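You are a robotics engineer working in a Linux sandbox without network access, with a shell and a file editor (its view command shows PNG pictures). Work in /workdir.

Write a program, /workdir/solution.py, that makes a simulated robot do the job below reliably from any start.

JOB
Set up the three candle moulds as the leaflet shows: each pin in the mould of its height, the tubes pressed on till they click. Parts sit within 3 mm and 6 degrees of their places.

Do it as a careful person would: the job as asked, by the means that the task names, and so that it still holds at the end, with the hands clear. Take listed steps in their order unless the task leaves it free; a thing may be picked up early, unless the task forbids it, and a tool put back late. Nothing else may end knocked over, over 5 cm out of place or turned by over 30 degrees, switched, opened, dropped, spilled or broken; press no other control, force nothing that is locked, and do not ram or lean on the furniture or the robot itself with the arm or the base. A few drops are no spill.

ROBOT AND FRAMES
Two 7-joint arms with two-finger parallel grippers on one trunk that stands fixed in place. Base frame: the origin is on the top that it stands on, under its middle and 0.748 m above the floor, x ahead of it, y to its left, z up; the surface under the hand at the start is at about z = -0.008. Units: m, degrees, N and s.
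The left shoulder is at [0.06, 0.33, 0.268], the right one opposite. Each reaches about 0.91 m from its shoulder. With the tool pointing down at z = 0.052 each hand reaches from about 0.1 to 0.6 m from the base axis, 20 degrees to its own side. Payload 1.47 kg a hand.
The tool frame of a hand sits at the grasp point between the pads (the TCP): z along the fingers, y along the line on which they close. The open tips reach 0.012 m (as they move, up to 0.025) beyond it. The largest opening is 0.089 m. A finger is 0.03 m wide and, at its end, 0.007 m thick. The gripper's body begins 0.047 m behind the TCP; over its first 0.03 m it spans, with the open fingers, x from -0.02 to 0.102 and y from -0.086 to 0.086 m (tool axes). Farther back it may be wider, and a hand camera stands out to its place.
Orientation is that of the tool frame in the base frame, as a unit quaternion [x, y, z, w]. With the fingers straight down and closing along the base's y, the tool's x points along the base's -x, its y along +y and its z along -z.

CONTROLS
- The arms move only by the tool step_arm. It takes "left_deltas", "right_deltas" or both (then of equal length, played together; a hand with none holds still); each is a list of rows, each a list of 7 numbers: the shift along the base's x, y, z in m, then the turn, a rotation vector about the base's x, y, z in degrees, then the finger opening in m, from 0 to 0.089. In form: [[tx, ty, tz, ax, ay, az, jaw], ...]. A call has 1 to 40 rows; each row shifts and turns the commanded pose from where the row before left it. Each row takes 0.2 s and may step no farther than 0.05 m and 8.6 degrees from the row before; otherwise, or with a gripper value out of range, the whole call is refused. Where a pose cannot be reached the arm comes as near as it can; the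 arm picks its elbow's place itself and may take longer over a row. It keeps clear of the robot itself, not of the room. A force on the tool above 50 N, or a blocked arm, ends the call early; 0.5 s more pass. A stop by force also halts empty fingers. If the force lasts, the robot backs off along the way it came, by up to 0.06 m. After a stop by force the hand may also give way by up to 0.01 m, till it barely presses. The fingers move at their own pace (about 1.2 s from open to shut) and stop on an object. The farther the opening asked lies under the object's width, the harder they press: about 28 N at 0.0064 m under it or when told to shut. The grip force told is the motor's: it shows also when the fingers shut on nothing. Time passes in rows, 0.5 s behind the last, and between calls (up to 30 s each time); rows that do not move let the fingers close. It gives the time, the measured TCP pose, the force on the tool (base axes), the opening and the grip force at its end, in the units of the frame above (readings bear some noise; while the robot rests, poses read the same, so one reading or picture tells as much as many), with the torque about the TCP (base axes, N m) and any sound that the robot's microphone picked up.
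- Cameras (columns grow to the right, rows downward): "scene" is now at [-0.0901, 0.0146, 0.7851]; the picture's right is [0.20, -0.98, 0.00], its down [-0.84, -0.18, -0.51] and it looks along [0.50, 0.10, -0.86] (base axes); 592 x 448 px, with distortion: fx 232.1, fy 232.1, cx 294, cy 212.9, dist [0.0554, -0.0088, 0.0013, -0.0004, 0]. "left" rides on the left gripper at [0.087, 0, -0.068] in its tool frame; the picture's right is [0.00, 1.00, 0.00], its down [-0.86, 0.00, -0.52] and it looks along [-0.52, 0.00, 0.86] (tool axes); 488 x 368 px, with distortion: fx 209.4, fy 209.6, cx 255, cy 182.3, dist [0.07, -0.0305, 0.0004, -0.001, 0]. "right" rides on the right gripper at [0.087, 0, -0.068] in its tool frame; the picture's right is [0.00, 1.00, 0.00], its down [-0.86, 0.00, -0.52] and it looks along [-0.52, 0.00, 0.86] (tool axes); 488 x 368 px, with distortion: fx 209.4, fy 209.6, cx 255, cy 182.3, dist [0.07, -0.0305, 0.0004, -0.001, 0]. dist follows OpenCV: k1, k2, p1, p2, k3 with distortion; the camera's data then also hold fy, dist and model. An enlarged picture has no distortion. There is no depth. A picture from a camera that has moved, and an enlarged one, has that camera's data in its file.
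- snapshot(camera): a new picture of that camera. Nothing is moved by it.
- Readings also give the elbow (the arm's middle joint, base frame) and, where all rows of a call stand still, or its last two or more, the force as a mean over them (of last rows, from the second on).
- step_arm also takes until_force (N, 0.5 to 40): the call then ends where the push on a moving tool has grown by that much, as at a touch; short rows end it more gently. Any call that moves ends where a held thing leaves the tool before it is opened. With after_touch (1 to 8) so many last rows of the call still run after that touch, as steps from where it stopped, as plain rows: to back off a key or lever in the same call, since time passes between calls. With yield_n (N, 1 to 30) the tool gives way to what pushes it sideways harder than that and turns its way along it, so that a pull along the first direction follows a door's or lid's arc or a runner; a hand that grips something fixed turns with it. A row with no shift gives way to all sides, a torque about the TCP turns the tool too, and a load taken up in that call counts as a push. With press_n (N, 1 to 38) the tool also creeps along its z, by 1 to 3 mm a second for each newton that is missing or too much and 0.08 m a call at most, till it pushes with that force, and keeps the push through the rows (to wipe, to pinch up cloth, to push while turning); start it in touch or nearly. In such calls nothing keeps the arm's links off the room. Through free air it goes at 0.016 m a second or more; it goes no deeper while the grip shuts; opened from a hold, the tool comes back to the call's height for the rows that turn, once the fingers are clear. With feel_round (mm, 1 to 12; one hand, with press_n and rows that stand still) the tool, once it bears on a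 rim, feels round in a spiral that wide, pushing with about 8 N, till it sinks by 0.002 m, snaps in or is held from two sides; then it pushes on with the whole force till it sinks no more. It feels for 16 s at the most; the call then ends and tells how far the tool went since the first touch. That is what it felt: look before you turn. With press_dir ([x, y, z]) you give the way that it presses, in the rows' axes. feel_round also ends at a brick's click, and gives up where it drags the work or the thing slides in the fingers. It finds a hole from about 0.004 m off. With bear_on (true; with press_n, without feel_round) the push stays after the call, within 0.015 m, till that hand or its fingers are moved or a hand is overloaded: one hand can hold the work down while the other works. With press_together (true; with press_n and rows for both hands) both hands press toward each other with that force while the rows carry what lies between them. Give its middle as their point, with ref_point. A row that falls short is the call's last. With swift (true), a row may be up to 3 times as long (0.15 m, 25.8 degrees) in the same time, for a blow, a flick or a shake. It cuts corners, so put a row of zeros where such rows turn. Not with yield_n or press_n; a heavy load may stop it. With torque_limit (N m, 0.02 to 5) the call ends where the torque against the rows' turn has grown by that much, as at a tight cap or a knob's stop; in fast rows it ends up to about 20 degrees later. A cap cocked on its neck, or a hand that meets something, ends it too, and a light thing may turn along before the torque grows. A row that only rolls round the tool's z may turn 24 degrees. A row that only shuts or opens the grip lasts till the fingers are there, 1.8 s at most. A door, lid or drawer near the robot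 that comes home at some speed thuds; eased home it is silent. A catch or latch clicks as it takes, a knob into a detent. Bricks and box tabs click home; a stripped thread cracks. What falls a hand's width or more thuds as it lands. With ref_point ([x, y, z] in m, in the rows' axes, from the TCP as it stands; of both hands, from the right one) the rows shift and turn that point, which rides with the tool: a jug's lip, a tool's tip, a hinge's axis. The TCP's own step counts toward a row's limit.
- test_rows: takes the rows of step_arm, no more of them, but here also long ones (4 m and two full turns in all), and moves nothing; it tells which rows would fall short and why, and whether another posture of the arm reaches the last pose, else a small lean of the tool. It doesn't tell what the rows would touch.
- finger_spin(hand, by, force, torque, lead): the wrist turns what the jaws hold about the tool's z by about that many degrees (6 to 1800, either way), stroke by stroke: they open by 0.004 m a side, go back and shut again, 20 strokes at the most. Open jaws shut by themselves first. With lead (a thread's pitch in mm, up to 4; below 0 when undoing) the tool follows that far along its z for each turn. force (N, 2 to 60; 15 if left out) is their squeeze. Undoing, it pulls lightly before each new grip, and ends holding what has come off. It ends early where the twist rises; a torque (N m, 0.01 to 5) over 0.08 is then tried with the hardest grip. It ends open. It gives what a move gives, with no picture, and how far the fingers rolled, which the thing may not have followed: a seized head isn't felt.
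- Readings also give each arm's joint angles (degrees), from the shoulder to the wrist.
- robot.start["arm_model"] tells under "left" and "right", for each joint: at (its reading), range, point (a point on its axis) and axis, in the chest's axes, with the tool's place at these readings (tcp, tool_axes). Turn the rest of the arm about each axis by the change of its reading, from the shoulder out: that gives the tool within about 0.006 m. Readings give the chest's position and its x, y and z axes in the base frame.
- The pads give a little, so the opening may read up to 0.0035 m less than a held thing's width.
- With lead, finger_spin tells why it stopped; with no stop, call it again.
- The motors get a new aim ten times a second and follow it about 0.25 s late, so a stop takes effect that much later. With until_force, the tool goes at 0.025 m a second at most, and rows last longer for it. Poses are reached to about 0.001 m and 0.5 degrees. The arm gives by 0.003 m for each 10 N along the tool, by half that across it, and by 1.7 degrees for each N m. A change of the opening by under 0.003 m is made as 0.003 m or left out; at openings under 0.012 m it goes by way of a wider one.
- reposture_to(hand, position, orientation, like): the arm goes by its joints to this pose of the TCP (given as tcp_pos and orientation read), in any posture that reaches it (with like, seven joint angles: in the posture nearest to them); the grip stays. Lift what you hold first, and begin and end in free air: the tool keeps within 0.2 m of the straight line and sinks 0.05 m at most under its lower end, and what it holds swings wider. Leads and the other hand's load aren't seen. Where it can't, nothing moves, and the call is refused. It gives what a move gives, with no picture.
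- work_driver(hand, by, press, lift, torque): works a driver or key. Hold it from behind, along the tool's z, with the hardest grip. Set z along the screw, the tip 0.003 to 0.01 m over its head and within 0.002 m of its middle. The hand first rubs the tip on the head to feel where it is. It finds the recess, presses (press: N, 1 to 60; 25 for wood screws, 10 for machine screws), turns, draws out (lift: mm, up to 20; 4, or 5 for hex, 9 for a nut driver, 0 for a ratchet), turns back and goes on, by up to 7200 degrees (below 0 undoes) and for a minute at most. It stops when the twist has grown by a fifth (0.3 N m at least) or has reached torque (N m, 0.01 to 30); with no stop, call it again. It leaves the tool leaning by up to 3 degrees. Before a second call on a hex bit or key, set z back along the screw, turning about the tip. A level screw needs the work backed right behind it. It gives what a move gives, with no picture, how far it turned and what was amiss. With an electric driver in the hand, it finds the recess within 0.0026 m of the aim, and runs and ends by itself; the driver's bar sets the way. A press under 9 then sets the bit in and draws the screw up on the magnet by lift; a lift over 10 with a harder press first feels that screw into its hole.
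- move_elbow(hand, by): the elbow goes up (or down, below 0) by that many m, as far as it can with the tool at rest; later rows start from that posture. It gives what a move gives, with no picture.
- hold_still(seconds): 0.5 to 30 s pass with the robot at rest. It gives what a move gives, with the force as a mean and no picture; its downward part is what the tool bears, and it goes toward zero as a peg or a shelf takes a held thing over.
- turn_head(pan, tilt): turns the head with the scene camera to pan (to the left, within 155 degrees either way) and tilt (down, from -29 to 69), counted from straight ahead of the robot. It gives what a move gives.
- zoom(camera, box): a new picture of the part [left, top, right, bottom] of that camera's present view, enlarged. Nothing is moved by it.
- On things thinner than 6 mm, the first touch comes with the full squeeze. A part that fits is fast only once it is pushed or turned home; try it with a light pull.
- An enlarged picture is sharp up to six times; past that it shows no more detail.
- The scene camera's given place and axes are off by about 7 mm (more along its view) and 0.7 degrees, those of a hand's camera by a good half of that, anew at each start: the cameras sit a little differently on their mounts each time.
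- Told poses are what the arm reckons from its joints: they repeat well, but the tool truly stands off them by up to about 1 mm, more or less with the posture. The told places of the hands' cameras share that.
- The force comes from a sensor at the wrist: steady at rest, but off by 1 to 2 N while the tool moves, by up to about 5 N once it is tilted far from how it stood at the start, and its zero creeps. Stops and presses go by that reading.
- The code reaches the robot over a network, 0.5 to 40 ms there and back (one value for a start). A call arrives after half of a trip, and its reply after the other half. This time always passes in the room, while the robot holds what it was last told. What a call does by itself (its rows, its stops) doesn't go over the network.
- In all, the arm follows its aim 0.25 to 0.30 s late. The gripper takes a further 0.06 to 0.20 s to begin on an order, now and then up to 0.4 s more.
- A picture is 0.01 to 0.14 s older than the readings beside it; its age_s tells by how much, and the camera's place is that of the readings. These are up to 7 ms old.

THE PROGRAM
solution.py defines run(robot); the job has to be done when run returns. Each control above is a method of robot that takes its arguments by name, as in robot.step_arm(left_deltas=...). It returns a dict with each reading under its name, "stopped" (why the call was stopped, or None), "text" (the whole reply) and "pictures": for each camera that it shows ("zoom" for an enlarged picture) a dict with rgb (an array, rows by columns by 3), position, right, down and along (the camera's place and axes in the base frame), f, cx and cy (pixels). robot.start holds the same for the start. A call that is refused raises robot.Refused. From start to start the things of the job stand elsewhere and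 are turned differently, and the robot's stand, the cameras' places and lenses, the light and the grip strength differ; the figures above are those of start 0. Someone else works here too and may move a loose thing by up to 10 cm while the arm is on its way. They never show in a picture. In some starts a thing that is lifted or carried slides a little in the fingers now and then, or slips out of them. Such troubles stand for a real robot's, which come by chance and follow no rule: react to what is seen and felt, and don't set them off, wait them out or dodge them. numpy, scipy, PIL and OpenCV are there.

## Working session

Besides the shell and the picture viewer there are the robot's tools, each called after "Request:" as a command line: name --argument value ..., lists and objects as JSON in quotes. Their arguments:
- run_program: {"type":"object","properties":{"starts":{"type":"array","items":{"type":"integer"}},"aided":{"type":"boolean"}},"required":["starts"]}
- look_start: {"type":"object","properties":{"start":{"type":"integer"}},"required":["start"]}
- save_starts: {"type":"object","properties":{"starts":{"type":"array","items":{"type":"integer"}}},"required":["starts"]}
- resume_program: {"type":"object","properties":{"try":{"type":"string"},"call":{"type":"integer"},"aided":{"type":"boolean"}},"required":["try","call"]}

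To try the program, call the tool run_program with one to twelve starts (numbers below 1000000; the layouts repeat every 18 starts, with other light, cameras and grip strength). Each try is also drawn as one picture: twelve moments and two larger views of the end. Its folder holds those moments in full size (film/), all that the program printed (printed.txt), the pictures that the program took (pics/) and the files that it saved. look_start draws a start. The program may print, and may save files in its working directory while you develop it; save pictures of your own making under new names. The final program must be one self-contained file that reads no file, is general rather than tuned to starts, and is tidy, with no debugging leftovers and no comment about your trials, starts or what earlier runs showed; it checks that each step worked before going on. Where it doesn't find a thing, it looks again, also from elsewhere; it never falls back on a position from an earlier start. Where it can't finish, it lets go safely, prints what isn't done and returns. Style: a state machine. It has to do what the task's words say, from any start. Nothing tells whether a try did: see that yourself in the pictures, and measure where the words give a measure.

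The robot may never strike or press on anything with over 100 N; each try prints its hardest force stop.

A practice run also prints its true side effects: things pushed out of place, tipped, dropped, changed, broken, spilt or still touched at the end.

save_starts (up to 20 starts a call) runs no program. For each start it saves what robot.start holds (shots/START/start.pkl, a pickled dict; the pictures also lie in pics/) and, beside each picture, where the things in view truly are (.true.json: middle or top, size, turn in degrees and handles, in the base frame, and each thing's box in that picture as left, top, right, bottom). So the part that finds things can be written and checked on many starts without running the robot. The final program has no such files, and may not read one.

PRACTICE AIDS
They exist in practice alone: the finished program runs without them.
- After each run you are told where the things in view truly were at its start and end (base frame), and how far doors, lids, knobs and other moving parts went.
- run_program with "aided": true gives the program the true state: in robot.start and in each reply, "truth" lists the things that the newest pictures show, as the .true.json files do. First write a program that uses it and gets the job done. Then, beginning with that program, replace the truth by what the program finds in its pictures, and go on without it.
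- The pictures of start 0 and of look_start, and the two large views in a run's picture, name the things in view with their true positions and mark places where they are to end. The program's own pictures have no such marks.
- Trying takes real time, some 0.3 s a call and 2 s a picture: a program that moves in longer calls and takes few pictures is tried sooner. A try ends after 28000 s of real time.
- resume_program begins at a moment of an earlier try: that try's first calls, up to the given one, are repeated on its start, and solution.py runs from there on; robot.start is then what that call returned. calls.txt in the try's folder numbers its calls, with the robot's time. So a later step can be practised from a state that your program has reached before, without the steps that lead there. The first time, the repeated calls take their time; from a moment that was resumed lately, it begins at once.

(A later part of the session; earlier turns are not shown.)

```bash
cd /workdir && ls -la . dev runs && cat dev/xlib.py && cat dev/e6.py
```

```text
.:
total 44
drwxr-xr-x  7 agent agent 4096 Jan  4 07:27 .
drwxr-xr-x 22 root  root  4096 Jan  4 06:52 ..
drwxr-xr-x  2 agent agent 4096 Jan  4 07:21 dev
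-rw-r--r--  1 agent agent  620 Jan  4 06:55 mont.py
drwxr-xr-x  2 agent agent 4096 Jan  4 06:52 pics
drwxr-xr-x 10 agent agent 4096 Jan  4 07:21 runs
drwxr-xr-x 40 agent agent 4096 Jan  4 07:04 shots
-rw-r--r--  1 agent agent 6674 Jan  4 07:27 solution.py
drwxr-xr-x  3 agent agent 4096 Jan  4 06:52 start0

dev:
total 44
drwxr-xr-x 2 agent agent 4096 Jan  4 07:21 .
drwxr-xr-x 7 agent agent 4096 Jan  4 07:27 ..
-rw-r--r-- 1 agent agent  737 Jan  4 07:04 cmp.py
-rw-r--r-- 1 agent agent 1061 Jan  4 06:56 e1.py
-rw-r--r-- 1 agent agent 1886 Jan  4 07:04 e2.py
-rw-r--r-- 1 agent agent 2021 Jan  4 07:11 e3.py
-rw-r--r-- 1 agent agent  828 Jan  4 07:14 e4.py
-rw-r--r-- 1 agent agent 1710 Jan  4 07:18 e5.py
-rw-r--r-- 1 agent agent 3470 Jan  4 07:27 e6.py
-rw-r--r-- 1 agent agent 2082 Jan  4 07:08 rect.py
-rw-r--r-- 1 agent agent 3096 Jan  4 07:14 xlib.py

runs:
total 40
drwxr-xr-x 10 agent agent 4096 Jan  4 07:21 .
drwxr-xr-x  7 agent agent 4096 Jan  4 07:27 ..
drwxr-xr-x  4 agent agent 4096 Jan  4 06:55 002_start0
drwxr-xr-x  4 agent agent 4096 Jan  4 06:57 003_start0
drwxr-xr-x  4 agent agent 4096 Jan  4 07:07 005_start0
drwxr-xr-x  4 agent agent 4096 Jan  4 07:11 006_start0
drwxr-xr-x  4 agent agent 4096 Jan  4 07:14 007_start0
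drwxr-xr-x  4 agent agent 4096 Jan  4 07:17 008_start0
drwxr-xr-x  4 agent agent 4096 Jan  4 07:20 009_start0
drwxr-xr-x  4 agent agent 4096 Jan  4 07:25 010_start36
import numpy as np, cv2, pickle
from scipy.spatial.transform import Rotation as Rot
def down(yaw,tilt=0):
    """yaw: heading of the tool x (camera side); tilt>0 raises the camera side"""
    a=np.radians(yaw); x=np.array([np.cos(a),np.sin(a),0]); z=np.array([0,0,-1.]); y=np.cross(z,x)
    return np.c_[x,y,z]@Rot.from_euler('y',tilt,degrees=True).as_matrix()
class Hand:
    def __init__(s,robot,name):
        s.robot=robot; s.n=name; s.r=robot.start; s.jaw=min(0.089,s.r[name+'_grip_width']); s.sync()
    def sync(s):
        s.p=np.array(s.r[s.n+'_tcp_pos']); s.R=Rot.from_quat(s.r[s.n+'_orientation']).as_matrix()
    def rows(s,p,R,jaw,step=0.04):
        d=np.array(p)-s.p; rv=Rot.from_matrix(R@s.R.T).as_rotvec(degrees=True)
        n=int(max(1,np.ceil(np.linalg.norm(d)/step),np.ceil(np.linalg.norm(rv)/8)))
        return [[*map(float,d/n),*map(float,rv/n),float(jaw)]]*n
    def go(s,p=None,R=None,jaw=None,step=0.04,extra=0,**kw):
        if p is None:p=s.p
        if R is None:R=s.R
        if jaw is not None:s.jaw=jaw
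        return s.step(s.rows(p,R,s.jaw,step)+[[0,0,0,0,0,0,s.jaw]]*extra,want=p,**kw)
    def step(s,rows,want=None,**kw):
        s.r=s.robot.step_arm(**{s.n+'_deltas':rows},**kw); r=s.r
        m=np.array(r[s.n+'_tcp_pos']); d=np.array(rows)[:,:3].sum(0)
        if 'press_n' in kw: s.p=s.p+s.R[:,2]*((m-s.p)@s.R[:,2])
        elif r['stopped'] and d@d>0: s.p=s.p+d*((m-s.p)@d)/(d@d)
        else:
            s.p=s.p+d
            for q in rows: s.R=Rot.from_rotvec(q[3:6],degrees=True).as_matrix()@s.R
        known=('tcp_pos','orientation','wrist_force','moment','grip_width','gripper_force','joint angles','elbow','chest','head pan','pictures','text','truth','time_s','stopped','joints allow','mean force','stops so')
        print(r['time_s'],s.n,'want',None if want is None else np.round(want,4),'at',m,'F',r[s.n+'_wrist_force'],'M',r[s.n+'_moment'],'w',r[s.n+'_grip_width'],r[s.n+'_gripper_force'],(r['stopped'] or '')[:70],{k:v for k,v in r.items() if not any(q in k for q in known)})
        return r
    def grip(s,jaw):
        s.jaw=jaw; return s.step([[0,0,0,0,0,0,jaw]])
    def zoom(s,P,size):
        pic=s.robot.start['pictures'].get(s.n) or dict(f=209.4,fy=209.6,cx=255,cy=182.3,dist=np.array([0.07,-0.03,0,0,0]))
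        c=s.p+s.R@[0.087,0,-0.068]; Rc=s.R@np.array([[0,1,0],[-0.8564,0,-0.5165],[-0.5165,0,0.8564]]).T
        q=(np.array(P)-c)@Rc
        K=np.array([[pic['f'],0,pic['cx']],[0,pic['fy'],pic['cy']],[0,0,1]])
        u=cv2.projectPoints(q[None],np.zeros(3),np.zeros(3),K,pic['dist'])[0].ravel()
        h=max(size/q[2]*pic['f'],61)/2; w=h*488/368
        b=[max(0,u[0]-w),max(0,u[1]-h),min(487,u[0]+w),min(367,u[1]+h)]
        r=s.robot.zoom(camera=s.n,box=[float(x) for x in b]); return r
def truth(r):
    t=r['truth']
    if isinstance(t,dict): t=t['things']
    return {x['name']:x for x in t}

def tip(w): return 0.012+np.sqrt(0.055**2-(w/2-0.009)**2)-0.042039
def show(r,*names):
    for n,t in truth(r).items():
        if any(k in n for k in names): print('    TRUE',n,t['centre'],t['yaw'],t['tilt'],t['foot_top_z'])
Z=np.array([0,0,1.])
CAM=np.array([0.087,0,-0.068])
def view_pose(T,heading,lean,dist,off=16):
    R=down(heading,off-lean);a=np.radians(heading);l=np.radians(lean)
    c=np.array(T)+dist*np.array([np.cos(a)*np.sin(l),np.sin(a)*np.sin(l),np.cos(l)])
    return c-R@CAM,R
def run(robot):
    L=Hand(robot,'left');R=Hand(robot,'right');data=[];T=truth(robot.start)
    def rec(h,tag,r):
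        T.update(truth(r))
        p=dict(r['pictures']['zoom']);p['rgb']=cv2.imencode('.png',p['rgb'])[1]
        data.append(dict(hand=h.n,tag=tag,pic=p,truth=truth(r),reading={k:v for k,v in h.r.items() if k not in('pictures','truth')},keys=list(r.keys())))
    try:
        for h in (L,R): h.go([h.p[0]-0.02,h.p[1],0.33])
        L.go([0.35,0.3,0.33],down(-90));R.go([0.35,-0.3,0.33],down(90))
        for h,C,hd,tag in ((L,[0.33,0.39,0],-90,'left'),(R,[0.35,-0.23,0],90,'right'),(L,[0.3,0.09,0],-90,'mid')):
            for a,l in ((hd,28),(hd,-25),(0,28)):
                h.go(*view_pose(C,a,l,0.42),extra=1);rec(h,'survey '+tag,robot.zoom(camera=h.n,box=[100,0,410,233]))
        C=np.array(T['mould plate']['centre'])
        for h,hs in ((L,(60,-30,-30,-110,-190)),(R,(180,90,90,0,-70))):
            for a,l,d in zip(hs,(32,32,-10,32,32),(0.17,0.2,0.2,0.17,0.2)):
                if h is R and a==180: R.go([C[0],C[1],0.3],down(90))
                h.go(*view_pose(C,a,l,d,31),extra=2);rec(h,'calib',h.zoom(C,0.16))
            h.go(h.p+Z*0.12)
            if h is R: h.go(None,down(0))
            h.go([0.35,0.35 if h is L else -0.3,0.25],down(-90 if h is L else 90))
        def pose(n):
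            t=T[n];return np.array(t['centre']),t['tilt'],t['yaw']
        def carry(h,n,D,grip,jaw,lift,dest):
            P=pose(n)[0];top=T[n]['foot_top_z'][1];G=np.array([P[0],P[1],top+lift])
            h.go(G+Z*0.15,D,jaw=jaw);h.go(G+Z*0.04,extra=1);rec(h,'pre '+n,h.zoom(P,0.1))
            P2=pose(n)[0]
            if np.linalg.norm(P2-P)>0.002:
                print('EVENT moved',n,P,P2);P=P2;G[:2]=P[:2];h.go(h.p+Z*0.1);h.go(G+Z*0.14);h.go(G+Z*0.04)
            h.go(G,step=0.005,until_force=6);r=h.grip(grip);T.update(truth(r));P2=pose(n)[0]
            if np.linalg.norm(P2-P)>0.003: print('EVENT moved late',n,P,P2)
            off=P2-r[h.n+'_tcp_pos'];t0=pose(n)[1:];rec(h,'grip '+n,h.zoom(P,0.1))
            for k,W in enumerate((G+Z*0.03,G+Z*0.13,dest+Z*(G[2]+0.13),G+Z*0.13,G+Z*0.03)):
                r=h.go(W);T.update(truth(r));o=pose(n)[0]-r[h.n+'_tcp_pos']
                if np.linalg.norm(o-off)>0.0022 or abs(pose(n)[1]-t0[0])>1 or r['stopped']:
                    print('EVENT slid',n,'leg',k,'t',r['time_s'],np.round((o-off)@D*1000,1),t0,pose(n),r['stopped'],r.get('heard'),r[h.n+'_grip_width']);off=o;t0=pose(n)[1:]
                    rec(h,'slid '+n,h.zoom(h.p-Z*0.02,0.1))
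                    if r['stopped']: h.grip(jaw);h.go(G+Z*0.15);return
            h.go(G+Z*0.001,step=0.003,until_force=4);h.grip(jaw);h.go(h.p+Z*0.15,extra=2);h.sync()
        s=T['mould plate']['size'][0]/0.28;C[2]=0
        for n,r in (('small',0.015),('medium',0.018),('large',0.021)):
            carry(L,n+' mould plug',down(-90),2*r*s-0.008,2*r*s+0.02,0.014,C)
        if 'medium wick pin' in T: carry(L,'medium wick pin',down(-90),0,0.03,0.0,C)
        carry(R,'medium mould tube',down(90),0,0.06,0.0,C)
        carry(R,'large centring cap',down(100),0,0.07,0.013,C)
    finally:
        pickle.dump(dict(data=data,start=robot.start['truth']),open('data.pkl','wb'))
```

Request:
run_program --starts '[37,38,39]' --aided true

```text
start 37: the program ran to its end; ended at 201 s after 142 calls; force stops 0; side effects: none; picture: runs/011_start37/film.png
truly, at the start (base frame, m): mould plate middle [0.258, 0.038, 0.007], turned -159.0 degrees; small mould plug middle [0.397, 0.36, 0.013], turned -95.0 degrees; short wick pin middle [0.287, 0.301, 0.036], turned -95.0 degrees; small centring cap middle [0.269, -0.299, 0.01], turned -94.0 degrees; medium mould plug middle [0.39, 0.282, 0.013], turned -95.0 degrees; medium centring cap middle [0.274, -0.216, 0.01], turned -94.0 degrees; large mould plug middle [0.405, 0.438, 0.013], turned -95.0 degrees; large centring cap middle [0.279, -0.134, 0.01], turned -94.0 degrees; small mould tube middle [0.383, -0.281, 0.02], turned -44.0 degrees; medium mould tube middle [0.375, -0.14, 0.035], turned -94.0 degrees; large mould tube middle [0.37, -0.222, 0.043], turned -94.0 degrees; yellow t-shirt middle [0.555, -0.33, 0.033], its own corners (two of the hem, then the upper outer ends) [[0.456, -0.353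, 0.002], [0.547, -0.364, 0.0], [0.617, -0.407, 0.003], [0.529, -0.232, 0.0]], the middle of its top edge [0.652, -0.297, 0.009], 23% lying open; tube tray middle [0.322, -0.219, 0.005], turned -94.0 degrees; leaflet middle [0.597, 0.11, 0.131], turned -93.0 degrees
truly, at the end (base frame, m): mould plate middle [0.258, 0.038, 0.007], turned -159.0 degrees; small mould plug middle [0.395, 0.359, 0.013], turned -96.0 degrees; short wick pin middle [0.287, 0.301, 0.036], turned -95.0 degrees; small centring cap middle [0.269, -0.299, 0.01], turned -94.0 degrees; medium mould plug middle [0.389, 0.282, 0.013], turned -96.0 degrees; medium centring cap middle [0.274, -0.216, 0.01], turned -94.0 degrees; large mould plug middle [0.405, 0.438, 0.013], turned -100.0 degrees; large centring cap middle [0.279, -0.134, 0.01], turned -94.0 degrees; small mould tube middle [0.383, -0.281, 0.02], turned -44.0 degrees; medium mould tube middle [0.375, -0.14, 0.035], turned -94.0 degrees; large mould tube middle [0.37, -0.222, 0.043], turned -94.0 degrees; plug tray middle [0.352, 0.365, 0.009], turned -95.0 degrees; tube tray middle [0.322, -0.219, 0.005], turned -94.0 degrees; yellow t-shirt middle [0.555, -0.33, 0.033], its own corners (two of the hem, then the upper outer ends) [[0.456, -0.353, 0.002], [0.547, -0.364, 0.0], [0.617, -0.407, 0.003], [0.529, -0.232, 0.0]], the middle of its top edge [0.652, -0.297, 0.009], 23% lying open; iron middle [0.164, 0.872, 0.217], turned -95.0 degrees
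truly, parts that move: iron heat dial turns from 0 (shut) to 270 (open) degrees: 0 at the start, 0 to 0 on the way, 0 at the end
-0.134  0.18 ] at [ 0.2915 -0.2113  0.187 ] F [0.3, 0.2, 0.1] M [-0.03, 0.03, 0.01] w 0.0697 0.0  {'right hand out of reach, approached as far as the arm can': 'row 16 (row 16: joint 2, 7 at its end (1 is at the shoulder); short by 0.015 m and 6.0 degrees)'}
186.1 right want [ 0.279 -0.134  0.07 ] at [ 0.2915 -0.2128  0.1851] F [0.4, 0.0, 0.4] M [-0.01, 0.03, 0.01] w 0.0697 0.1  {'right hand out of reach, approached as far as the arm can': 'row 1 (row 1: joint 2, 7 at its end (1 is at the shoulder); short by 0.035 m and 0.0 degrees)'}
187.1 right want [ 0.279 -0.134  0.03 ] at [ 0.2919 -0.2136  0.182 ] F [0.1, 0.3, 0.2] M [-0.04, 0.0, 0.02] w 0.0697 0.0  {'right hand out of reach, approached as far as the arm can': 'row 2 (row 2: joint 2, 7 at its end (1 is at the shoulder); short by 0.006 m and 0.0 degrees)'}
189.7 right want [ 0.279 -0.134  0.06 ] at [ 0.292  -0.2147  0.2121] F [0.0, 0.1, -0.1] M [-0.02, -0.01, 0.01] w 0.0 20.3  {}
EVENT slid large centring cap leg 0 t 189.7 [ 1.1  0.1 30.1] (0, -94.0) (array([ 0.279, -0.134,  0.01 ]), 0, -94.0) None None 0.0
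191.1 right want [ 0.279 -0.134  0.16 ] at [ 0.2916 -0.2145  0.3118] F [0.2, 0.1, -0.1] M [-0.01, 0.02, 0.01] w 0.0 19.9  {}
EVENT slid large centring cap leg 1 t 191.1 [-0.3  0.4 99.7] (0, -94.0) (array([ 0.279, -0.134,  0.01 ]), 0, -94.0) None None 0.0
192.1 right want [0.258 0.038 0.16 ] at [ 0.2857 -0.1662  0.312 ] F [0.1, 0.0, 0.1] M [0.0, 0.0, 0.01] w 0.0 19.9  {'right hand out of reach, approached as far as the arm can': "row 2 (row 2: the arm would meet the robot's body; short by 0.022 m and 0.0 degrees)"}
EVENT slid large centring cap leg 2 t 192.1 [-48.6  -2.6   0.2] (0, -94.0) (array([ 0.279, -0.134,  0.01 ]), 0, -94.0) None None 0.0
193.7 right want [ 0.279 -0.134  0.16 ] at [ 0.3068 -0.3392  0.3117] F [0.1, 0.2, 0.0] M [-0.03, 0.02, 0.01] w 0.0 19.8  {}
EVENT slid large centring cap leg 3 t 193.7 [174.    9.3  -0.3] (0, -94.0) (array([ 0.279, -0.134,  0.01 ]), 0, -94.0) None None 0.0
194.9 right want [ 0.279 -0.134  0.06 ] at [ 0.3072 -0.3387  0.211 ] F [-0.2, 0.0, 0.2] M [0.0, -0.04, 0.0] w 0.0 20.2  {}
EVENT slid large centring cap leg 4 t 194.9 [  -0.4   -0.5 -100.7] (0, -94.0) (array([ 0.279, -0.134,  0.01 ]), 0, -94.0) None None 0.0
197.5 right want [ 0.279 -0.134  0.031] at [ 0.3071 -0.3391  0.1826] F [-0.3, 0.0, 0.2] M [-0.01, -0.06, 0.01] w 0.0 20.0  {}
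201.0 right want [ 0.279 -0.134  0.181] at [ 0.3066 -0.3389  0.333 ] F [0.2, 0.1, -0.1] M [-0.02, 0.03, 0.02] w 0.0704 0.1  {}

start 38: the program ran to its end; ended at 196 s after 142 calls; force stops 1, the hardest at 66 N; side effects: none; picture: runs/011_start38/film.png
truly, at the start (base frame, m): mould plate middle [0.354, 0.087, -0.001], turned -30.0 degrees; small mould plug middle [0.356, 0.367, 0.006], turned -98.0 degrees; small centring cap middle [0.472, -0.238, 0.002], turned 4.0 degrees; medium mould plug middle [0.345, 0.292, 0.006], turned -98.0 degrees; medium wick pin middle [0.264, 0.448, 0.035], turned -98.0 degrees; medium centring cap middle [0.386, -0.243, 0.002], turned 4.0 degrees; large mould plug middle [0.366, 0.442, 0.006], turned -98.0 degrees; long wick pin middle [0.253, 0.38, 0.042], turned -98.0 degrees; large centring cap middle [0.3, -0.249, 0.002], turned 4.0 degrees; small mould tube middle [0.395, -0.338, 0.008], turned 14.0 degrees; medium mould tube middle [0.294, -0.155, 0.027], turned 4.0 degrees; large mould tube middle [0.391, -0.178, 0.018], turned 89.0 degrees; leaflet middle [0.62, 0.224, 0.124], turned -88.0 degrees; tube tray middle [0.383, -0.196, -0.003], turned 4.0 degrees; yellow t-shirt middle [0.632, -0.28, 0.025], its own corners (two of the hem, then the upper outer ends) [[0.537, -0.316, -0.005], [0.629, -0.315, -0.007], [0.704, -0.348, -0.005], [0.594, -0.186, -0.008]], the middle of its top edge [0.725, -0.235, 0.002], 23% lying open; plug tray middle [0.312, 0.373, 0.001], turned -98.0 degrees
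truly, at the end (base frame, m): mould plate middle [0.354, 0.087, -0.001], turned -30.0 degrees; small mould plug middle [0.355, 0.366, 0.006], turned -98.0 degrees; small centring cap middle [0.472, -0.238, 0.002], turned 4.0 degrees; medium mould plug middle [0.345, 0.291, 0.006], turned -98.0 degrees; medium centring cap middle [0.386, -0.243, 0.002], turned 4.0 degrees; large centring cap middle [0.324, -0.267, 0.002], turned 3.0 degrees; small mould tube middle [0.395, -0.338, 0.008], turned 14.0 degrees; medium mould tube middle [0.295, -0.155, 0.027], turned 3.0 degrees; large mould tube middle [0.391, -0.178, 0.018], turned 167.0 degrees; plug tray middle [0.313, 0.373, 0.001], turned -98.0 degrees; leaflet middle [0.62, 0.224, 0.124], turned -88.0 degrees
0.295 -0.155  0.21 ] at [ 0.2161 -0.4684  0.2111] F [0.1, 0.2, -0.2] M [-0.05, 0.03, 0.0] w 0.0603 0.1  {}
178.2 right want [ 0.324 -0.267  0.172] at [ 0.2617 -0.3843  0.1942] F [0.1, 0.2, 0.0] M [-0.05, 0.02, 0.04] w 0.0703 0.0  {'right hand out of reach, approached as far as the arm can': 'row 10 (row 10: joint 1, 3, 7 at its end (1 is at the shoulder); short by 0.011 m and 8.0 degrees)'}
179.2 right want [ 0.324 -0.267  0.062] at [ 0.2625 -0.3845  0.1352] F [0.1, 0.1, 0.1] M [-0.03, 0.0, 0.03] w 0.0703 0.0  {'right hand out of reach, approached as far as the arm can': 'row 2 (row 2: joint 1, 3, 7 at its end (1 is at the shoulder); short by 0.014 m and 2.0 degrees)'}
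181.6 right want [ 0.324 -0.267  0.022] at [ 0.2628 -0.3865  0.0955] F [-0.1, 0.2, 0.1] M [-0.04, -0.01, 0.04] w 0.0703 0.1  {}
184.3 right want [ 0.324 -0.267  0.052] at [ 0.2633 -0.3855  0.1253] F [0.3, 0.0, 0.1] M [-0.01, 0.03, 0.01] w 0.0 22.8  {}
EVENT slid large centring cap leg 0 t 184.3 [-0.8 -0.6 29.9] (0, 3.0) (array([ 0.324, -0.267,  0.002]), 0, 3.0) None None 0.0
185.5 right want [ 0.324 -0.267  0.152] at [ 0.2625 -0.3846  0.2255] F [0.0, 0.1, 0.2] M [-0.02, 0.0, 0.02] w 0.0 22.5  {}
EVENT slid large centring cap leg 1 t 185.5 [ -1.    0.6 100.2] (0, 3.0) (array([ 0.324, -0.267,  0.002]), 0, 3.0) None None 0.0
186.3 right want [0.354 0.087 0.152] at [ 0.2645 -0.3623  0.2253] F [0.1, 0.3, 0.0] M [-0.04, 0.01, 0.04] w 0.0 22.7  {'right hand out of reach, approached as far as the arm can': 'row 1 (row 1: joint 3, 7 at its end (1 is at the shoulder); short by 0.017 m and 0.0 degrees)'}
EVENT slid large centring cap leg 2 t 186.3 [-21.6  -5.8  -0.2] (0, 3.0) (array([ 0.324, -0.267,  0.002]), 0, 3.0) None None 0.0
188.9 right want [ 0.324 -0.267  0.152] at [ 0.2345 -0.7166  0.2254] F [0.5, 0.0, -0.4] M [-0.03, 0.07, 0.01] w 0.0 22.8  {}
EVENT slid large centring cap leg 3 t 188.9 [3.437e+02 9.110e+01 1.000e-01] (0, 3.0) (array([ 0.324, -0.267,  0.002]), 0, 3.0) None None 0.0
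190.2 right want [ 0.324 -0.267  0.052] at [ 0.2345 -0.7162  0.1251] F [0.3, 0.2, 0.0] M [-0.04, 0.02, 0.02] w 0.0 22.7  {}
EVENT slid large centring cap leg 4 t 190.2 [-4.000e-01 -1.000e-01 -1.003e+02] (0, 3.0) (array([ 0.324, -0.267,  0.002]), 0, 3.0) None None 0.0
192.9 right want [ 0.324 -0.267  0.023] at [ 0.2346 -0.7165  0.0962] F [-0.1, 0.4, 0.0] M [-0.06, 0.0, 0.05] w 0.0 22.5  {}
196.4 right want [ 0.324 -0.267  0.173] at [ 0.2354 -0.7159  0.2466] F [-0.2, 0.0, -0.4] M [-0.02, 0.01, 0.02] w 0.0696 0.0  {}

start 39: the program ran to its end; ended at 193 s after 147 calls; force stops 0; side effects: none; picture: runs/011_start39/film.png
truly, at the start (base frame, m): mould plate middle [0.254, 0.099, 0.006], turned -49.0 degrees; small mould plug middle [0.364, 0.371, 0.012], turned -96.0 degrees; small centring cap middle [0.229, -0.302, 0.008], turned -95.0 degrees; medium mould plug middle [0.356, 0.294, 0.012], turned -96.0 degrees; medium centring cap middle [0.236, -0.22, 0.008], turned -95.0 degrees; large mould plug middle [0.372, 0.447, 0.012], turned -96.0 degrees; large centring cap middle [0.243, -0.138, 0.008], turned -95.0 degrees; small mould tube middle [0.295, -0.286, 0.018], turned -29.0 degrees; medium mould tube middle [0.341, -0.146, 0.034], turned -95.0 degrees; large mould tube middle [0.334, -0.228, 0.041], turned -95.0 degrees; leaflet middle [0.564, 0.143, 0.13], turned -92.0 degrees; yellow t-shirt middle [0.525, -0.336, 0.032], its own corners (two of the hem, then the upper outer ends) [[0.426, -0.359, 0.001], [0.517, -0.371, -0.001], [0.587, -0.413, 0.002], [0.499, -0.238, -0.001]], the middle of its top edge [0.622, -0.304, 0.008], 23% lying open; tube tray middle [0.285, -0.224, 0.003], turned -95.0 degrees
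truly, at the end (base frame, m): mould plate middle [0.254, 0.099, 0.006], turned -49.0 degrees; small mould plug middle [0.378, 0.371, 0.012], turned -96.0 degrees; small centring cap middle [0.229, -0.302, 0.008], turned -95.0 degrees; medium mould plug middle [0.367, 0.295, 0.012], turned -102.0 degrees; medium wick pin middle [0.277, 0.451, 0.041], turned -102.0 degrees; medium centring cap middle [0.236, -0.22, 0.008], turned -95.0 degrees; large mould plug middle [0.384, 0.448, 0.012], turned -102.0 degrees; long wick pin middle [0.275, 0.379, 0.049], turned -96.0 degrees; large centring cap middle [0.243, -0.138, 0.008], turned -95.0 degrees; small mould tube middle [0.295, -0.286, 0.018], turned -29.0 degrees; medium mould tube middle [0.341, -0.146, 0.034], turned -95.0 degrees; large mould tube middle [0.334, -0.228, 0.041], turned -95.0 degrees; plug tray middle [0.331, 0.376, 0.007], turned -96.0 degrees; tube tray middle [0.285, -0.224, 0.003], turned -95.0 degrees; yellow t-shirt middle [0.525, -0.336, 0.032], its own corners (two of the hem, then the upper outer ends) [[0.426, -0.359, 0.001], [0.517, -0.371, -0.001], [0.587, -0.413, 0.002], [0.499, -0.238, -0.001]], the middle of its top edge [0.622, -0.304, 0.008], 23% lying open; leaflet middle [0.564, 0.143, 0.13], turned -92.0 degrees
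 [ 0.243 -0.138  0.178] at [ 0.2627 -0.2394  0.1769] F [0.0, 0.0, 0.4] M [-0.01, -0.01, 0.02] w 0.0701 0.2  {'right hand out of reach, approached as far as the arm can': "row 15 (row 15: the arm would meet the robot's body; short by 0.025 m and 8.0 degrees)"}
176.9 right want [ 0.243 -0.138  0.068] at [ 0.2629 -0.2396  0.1757] F [0.0, 0.1, 0.6] M [-0.03, -0.02, 0.01] w 0.0701 0.1  {'right hand out of reach, approached as far as the arm can': "row 1 (row 1: the arm would meet the robot's body; short by 0.035 m and 0.0 degrees)"}
178.0 right want [ 0.243 -0.138  0.028] at [ 0.2629 -0.2399  0.1657] F [-0.2, 0.3, 0.4] M [-0.05, -0.04, 0.03] w 0.0701 0.0  {'right hand out of reach, approached as far as the arm can': "row 3 (row 3: the arm would meet the robot's body; short by 0.003 m and 0.0 degrees)"}
180.5 right want [ 0.243 -0.138  0.058] at [ 0.263  -0.2399  0.1966] F [0.1, 0.3, 0.4] M [-0.05, 0.02, 0.02] w 0.0 20.1  {}
EVENT slid large centring cap leg 0 t 180.5 [ 0.  -0.1 31.1] (0, -95.0) (array([ 0.243, -0.138,  0.008]), 0, -95.0) None None 0.0
182.4 right want [ 0.243 -0.138  0.158] at [ 0.2627 -0.239   0.2945] F [0.1, 0.2, 0.4] M [-0.04, 0.01, 0.01] w 0.0 20.8  {}
EVENT slid large centring cap leg 1 t 182.4 [-0.9  0.1 97.9] (0, -95.0) (array([ 0.243, -0.138,  0.008]), 0, -95.0) None None 0.0
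184.4 right want [0.254 0.099 0.158] at [ 0.2671 -0.1586  0.2958] F [0.0, 0.2, 0.3] M [-0.03, 0.0, 0.01] w 0.0 20.3  {'right hand out of reach, approached as far as the arm can': "row 3 (row 3: the arm would meet the robot's body; short by 0.037 m and 0.0 degrees)"}
EVENT slid large centring cap leg 2 t 184.4 [-78.4 -18.3   1.3] (0, -95.0) (array([ 0.243, -0.138,  0.008]), 0, -95.0) None None 0.0
186.1 right want [ 0.243 -0.138  0.158] at [ 0.2552 -0.3958  0.2957] F [-0.3, -0.2, 0.3] M [0.0, -0.04, 0.01] w 0.0 20.5  {}
EVENT slid large centring cap leg 3 t 186.1 [ 2.315e+02  5.290e+01 -1.000e-01] (0, -95.0) (array([ 0.243, -0.138,  0.008]), 0, -95.0) None None 0.0
187.3 right want [ 0.243 -0.138  0.058] at [ 0.2558 -0.3958  0.1959] F [0.2, 0.1, 0.7] M [-0.03, 0.01, 0.01] w 0.0 20.4  {}
EVENT slid large centring cap leg 4 t 187.3 [  0.1  -0.6 -99.8] (0, -95.0) (array([ 0.243, -0.138,  0.008]), 0, -95.0) None None 0.0
189.8 right want [ 0.243 -0.138  0.029] at [ 0.2559 -0.3957  0.1668] F [0.0, 0.2, 0.6] M [-0.05, -0.01, 0.01] w 0.0 20.6  {}
193.3 right want [ 0.243 -0.138  0.179] at [ 0.2558 -0.3957  0.3165] F [-0.1, 0.3, 0.6] M [-0.06, -0.03, 0.01] w 0.0704 0.1  {}
```

```bash
cd /workdir && for s in 37 38 39; do echo == $s; grep -n -E "out of reach|EVENT|force" runs/011_start$s/printed.txt | cut -c1-330 | head -14; done
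```

```text
== 37
1:8.3 right want [ 0.35 -0.3   0.33] at [ 0.3541 -0.3111  0.3295] F [0.2, -0.1, 0.2] M [0.02, 0.03, 0.0] w 0.0887 0.1  {'right hand out of reach, approached as far as the arm can': "row 12 (row 12: the arm would meet the robot's body; short by 0.011 m and 7.0 degrees)"}
2:16.1 right want [ 0.35   -0.1321  0.3224] at [ 0.3538 -0.3099  0.3301] F [-0.1, -0.3, 0.1] M [0.05, -0.01, 0.0] w 0.0887 0.1  {'right hand out of reach, approached as far as the arm can': "row 1 (row 1: the arm would meet the robot's body; short by 0.032 m and 2.0 degrees)"}
3:18.5 right want [ 0.35   -0.4285  0.2723] at [ 0.3542 -0.5753  0.2851] F [0.0, 0.0, 0.0] M [0.0, -0.01, -0.01] w 0.0887 0.1  {'right hand out of reach, approached as far as the arm can': 'row 8 (row 8: joint 1, 7 at its end (1 is at the shoulder); short by 0.031 m and 5.0 degrees)'}
4:19.7 right want [ 0.4479 -0.23    0.3224] at [ 0.3698 -0.544   0.2928] F [0.2, 0.2, 0.0] M [-0.02, 0.02, 0.02] w 0.0887 0.0  {'right hand out of reach, approached as far as the arm can': "row 3 (row 3: the arm would meet the robot's body; short by 0.016 m and 7.0 degrees)"}
5:51.6 right want [0.258 0.038 0.3  ] at [ 0.2331 -0.352   0.2759] F [0.3, 0.0, 0.3] M [0.0, -0.01, 0.01] w 0.0887 0.1  {'right hand out of reach, approached as far as the arm can': "row 9 (row 9: the arm would meet the robot's body; short by 0.01 m and 3.0 degrees)"}
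9:63.7 right want [0.2599 0.038  0.0847] at [ 0.234  -0.3684  0.0651] F [0.3, 0.3, 0.1] M [-0.03, 0.02, 0.03] w 0.0887 0.1  {'right hand out of reach, approached as far as the arm can': "row 10 (row 10: the arm would meet the robot's body; short by 0.004 m and 7.0 degrees)"}
10:64.5 right want [0.2641 0.0213 0.1101] at [ 0.2341 -0.3688  0.065 ] F [0.2, 0.1, 0.1] M [-0.02, 0.02, 0.01] w 0.0887 0.2  {'right hand out of reach, approached as far as the arm can': "row 1 (row 1: the arm would meet the robot's body; short by 0.003 m and 7.0 degrees)"}
11:65.5 right want [0.2641 0.0213 0.2301] at [ 0.2343 -0.3688  0.1255] F [0.3, -0.1, 0.2] M [-0.03, 0.03, 0.04] w 0.0887 0.0  {'right hand out of reach, approached as far as the arm can': "row 2 (row 2: the arm would meet the robot's body; short by 0.02 m and 0.0 degrees)"}
16:166.2 right want [ 0.375 -0.14   0.068] at [ 3.453e-01 -5.298e-01  2.000e-04] F [-0.2, 0.7, 0.5] M [0.02, -0.04, 0.07] w 0.0598 0.1 stopped in row 3 (right hand): the force on the tool changed by as muc {}
18:EVENT slid medium mould tube leg 0 t 169.2 [ 0.1  1.  98.3] (0, -94.0) (array([ 0.375, -0.14 ,  0.035]), 0, -94.0) None None 0.0
20:EVENT slid medium mould tube leg 1 t 170.4 [  0.3  -1.1 100.2] (0, -94.0) (array([ 0.375, -0.14 ,  0.035]), 0, -94.0) None None 0.0
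22:EVENT slid medium mould tube leg 2 t 172.2 [-177.9  117.2   -0.8] (0, -94.0) (array([ 0.375, -0.14 ,  0.035]), 0, -94.0) None None 0.0
24:EVENT slid medium mould tube leg 3 t 174.1 [ 178.1 -117.6   -0.2] (0, -94.0) (array([ 0.375, -0.14 ,  0.035]), 0, -94.0) None None 0.0
26:EVENT slid medium mould tube leg 4 t 175.4 [ 1.000e-01  1.000e+00 -1.004e+02] (0, -94.0) (array([ 0.375, -0.14 ,  0.035]), 0, -94.0) None None 0.0
== 38
1:8.2 right want [ 0.35 -0.3   0.33] at [ 0.3585 -0.3138  0.3299] F [0.0, -0.3, -0.5] M [0.04, -0.01, 0.0] w 0.0888 0.0  {'right hand out of reach, approached as far as the arm can': "row 12 (row 12: the arm would meet the robot's body; short by 0.014 m and 7.0 degrees)"}
2:16.1 right want [ 0.35   -0.1321  0.3224] at [ 0.3583 -0.3124  0.33  ] F [0.2, -0.3, -0.2] M [0.04, 0.03, -0.01] w 0.0888 0.0  {'right hand out of reach, approached as far as the arm can': "row 1 (row 1: the arm would meet the robot's body; short by 0.032 m and 2.0 degrees)"}
3:18.5 right want [ 0.35   -0.4285  0.2723] at [ 0.3574 -0.5762  0.2843] F [0.3, 0.3, 0.3] M [-0.05, 0.0, 0.03] w 0.0888 0.0  {'right hand out of reach, approached as far as the arm can': 'row 8 (row 8: joint 1, 7 at its end (1 is at the shoulder); short by 0.033 m and 6.0 degrees)'}
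4:19.8 right want [ 0.4479 -0.23    0.3224] at [ 0.3728 -0.5452  0.2923] F [0.0, 0.6, 0.0] M [-0.06, -0.02, 0.0] w 0.0888 0.0  {'right hand out of reach, approached as far as the arm can': "row 3 (row 3: the arm would meet the robot's body; short by 0.017 m and 8.0 degrees)"}
9:65.8 right want [0.3559 0.087  0.0767] at [ 0.2799 -0.2422  0.048 ] F [-0.1, 0.7, 0.0] M [-0.05, -0.03, 0.0] w 0.0888 0.0  {'right hand out of reach, approached as far as the arm can': 'row 11 (row 11: joint 1, 7 at its end (1 is at the shoulder); short by 0.004 m and 8.0 degrees)'}
10:66.6 right want [0.3601 0.0703 0.1021] at [ 0.28   -0.243   0.0477] F [-0.2, 0.4, 0.5] M [-0.09, -0.03, -0.02] w 0.0888 0.0  {'right hand out of reach, approached as far as the arm can': 'row 1 (row 1: joint 1, 7 at its end (1 is at the shoulder); short by 0.003 m and 4.0 degrees)'}
11:67.4 right want [0.3601 0.0703 0.2221] at [ 0.2799 -0.2431  0.0488] F [-0.2, 0.6, 0.5] M [-0.1, -0.02, -0.03] w 0.0888 0.1  {'right hand out of reach, approached as far as the arm can': 'row 1 (row 1: joint 1, 7 at its end (1 is at the shoulder); short by 0.039 m and 0.0 degrees)'}
15:155.5 right want [ 0.295 -0.155  0.099] at [ 0.2156 -0.4689  0.0015] F [0.3, -1.9, 1.2] M [0.08, -0.02, -0.09] w 0.0599 0.0 stopped in row 3 (right hand): the force on the tool passed its limit  {}
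18:EVENT slid medium mould tube leg 0 t 160.9 [ 0.1  0.7 29.9] (0, 3.0) (array([ 0.295, -0.155,  0.027]), 0, 3.0) None None 0.0
20:EVENT slid medium mould tube leg 1 t 162.1 [  0.   0. 100.] (0, 3.0) (array([ 0.295, -0.155,  0.027]), 0, 3.0) None None 0.0
22:EVENT slid medium mould tube leg 2 t 164.9 [-241.3  -59.3    0.9] (0, 3.0) (array([ 0.295, -0.155,  0.027]), 0, 3.0) None None 0.0
24:EVENT slid medium mould tube leg 3 t 167.0 [242.2  58.7  -0.3] (0, 3.0) (array([ 0.295, -0.155,  0.027]), 0, 3.0) None None 0.0
26:EVENT slid medium mould tube leg 4 t 169.0 [  -1.2    0.2 -100. ] (0, 3.0) (array([ 0.295, -0.155,  0.027]), 0, 3.0) None None 0.0
29:178.2 right want [ 0.324 -0.267  0.172] at [ 0.2617 -0.3843  0.1942] F [0.1, 0.2, 0.0] M [-0.05, 0.02, 0.04] w 0.0703 0.0  {'right hand out of reach, approached as far as the arm can': 'row 10 (row 10: joint 1, 3, 7 at its end (1 is at the shoulder); short by 0.011 m and 8.0 degrees)'}
== 39
1:7.7 right want [ 0.35 -0.3   0.33] at [ 0.349  -0.3074  0.3298] F [0.0, 0.2, -0.1] M [-0.04, -0.01, 0.01] w 0.089 0.1  {'right hand out of reach, approached as far as the arm can': "row 12 (row 12: the arm would meet the robot's body; short by 0.008 m and 7.0 degrees)"}
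2:15.3 right want [ 0.35   -0.1321  0.3224] at [ 0.3489 -0.3061  0.3299] F [0.0, 0.2, 0.0] M [-0.03, 0.0, 0.0] w 0.089 0.0  {'right hand out of reach, approached as far as the arm can': "row 1 (row 1: the arm would meet the robot's body; short by 0.032 m and 2.0 degrees)"}
3:17.7 right want [ 0.35   -0.4285  0.2723] at [ 0.3487 -0.5754  0.2841] F [0.0, -0.3, 0.2] M [-0.02, 0.01, 0.03] w 0.089 0.0  {'right hand out of reach, approached as far as the arm can': 'row 8 (row 8: joint 1, 7 at its end (1 is at the shoulder); short by 0.028 m and 5.0 degrees)'}
4:19.0 right want [ 0.4479 -0.23    0.3224] at [ 0.3649 -0.5419  0.2918] F [0.0, -0.1, 0.2] M [-0.04, 0.02, 0.03] w 0.089 0.1  {'right hand out of reach, approached as far as the arm can': "row 3 (row 3: the arm would meet the robot's body; short by 0.015 m and 7.0 degrees)"}
5:37.0 left want [0.2057 0.1269 0.0946] at [0.2259 0.1124 0.0996] F [0.5, 0.4, -0.3] M [-0.06, 0.06, -0.04] w 0.089 0.0  {'left hand out of reach, approached as far as the arm can': 'row 5 (row 5: joint 4 at its end (1 is at the shoulder); short by 0.012 m and 7.0 degrees)'}
10:49.9 right want [0.254 0.099 0.3  ] at [ 0.251  -0.3502  0.2795] F [-0.2, -0.3, 0.1] M [0.0, -0.01, -0.02] w 0.089 0.1  {'right hand out of reach, approached as far as the arm can': "row 8 (row 8: the arm would meet the robot's body; short by 0.032 m and 8.0 degrees)"}
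14:61.7 right want [0.2559 0.099  0.0837] at [ 0.2518 -0.3694  0.0673] F [0.1, 0.1, 0.5] M [-0.12, 0.04, 0.03] w 0.089 0.0  {'right hand out of reach, approached as far as the arm can': "row 10 (row 10: the arm would meet the robot's body; short by 0.004 m and 7.0 degrees)"}
15:62.4 right want [0.2601 0.0823 0.1091] at [ 0.252  -0.3694  0.0674] F [0.0, 0.1, 0.5] M [-0.13, 0.04, 0.03] w 0.089 0.0  {'right hand out of reach, approached as far as the arm can': "row 1 (row 1: the arm would meet the robot's body; short by 0.003 m and 8.0 degrees)"}
21:73.5 left want [0.364 0.371 0.036] at [0.3847 0.3565 0.0446] F [-0.1, -0.3, 0.7] M [-0.03, 0.0, 0.01] w 0.0499 0.3 stopped in row 8 (left hand): the force on the tool changed by as much {}
22:EVENT moved late small mould plug [0.364 0.371 0.012] [0.377 0.371 0.012]
24:EVENT slid small mould plug leg 0 t 75.6 [ 0.3 -1.2 20.4] (0, -95.0) (array([0.377, 0.371, 0.012]), 0, -95.0) None None 0.0208
26:EVENT slid small mould plug leg 1 t 76.7 [-0.5  0.2 99.7] (0, -95.0) (array([0.377, 0.371, 0.012]), 0, -95.0) None None 0.0208
28:EVENT slid small mould plug leg 2 t 79.7 [-270.3 -108.3   -0.3] (0, -95.0) (array([0.377, 0.371, 0.012]), 0, -95.0) None None 0.0208
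30:EVENT slid small mould plug leg 3 t 82.6 [ 2.701e+02  1.094e+02 -2.000e-01] (0, -95.0) (array([0.377, 0.371, 0.012]), 0, -95.0) None None 0.0208
```

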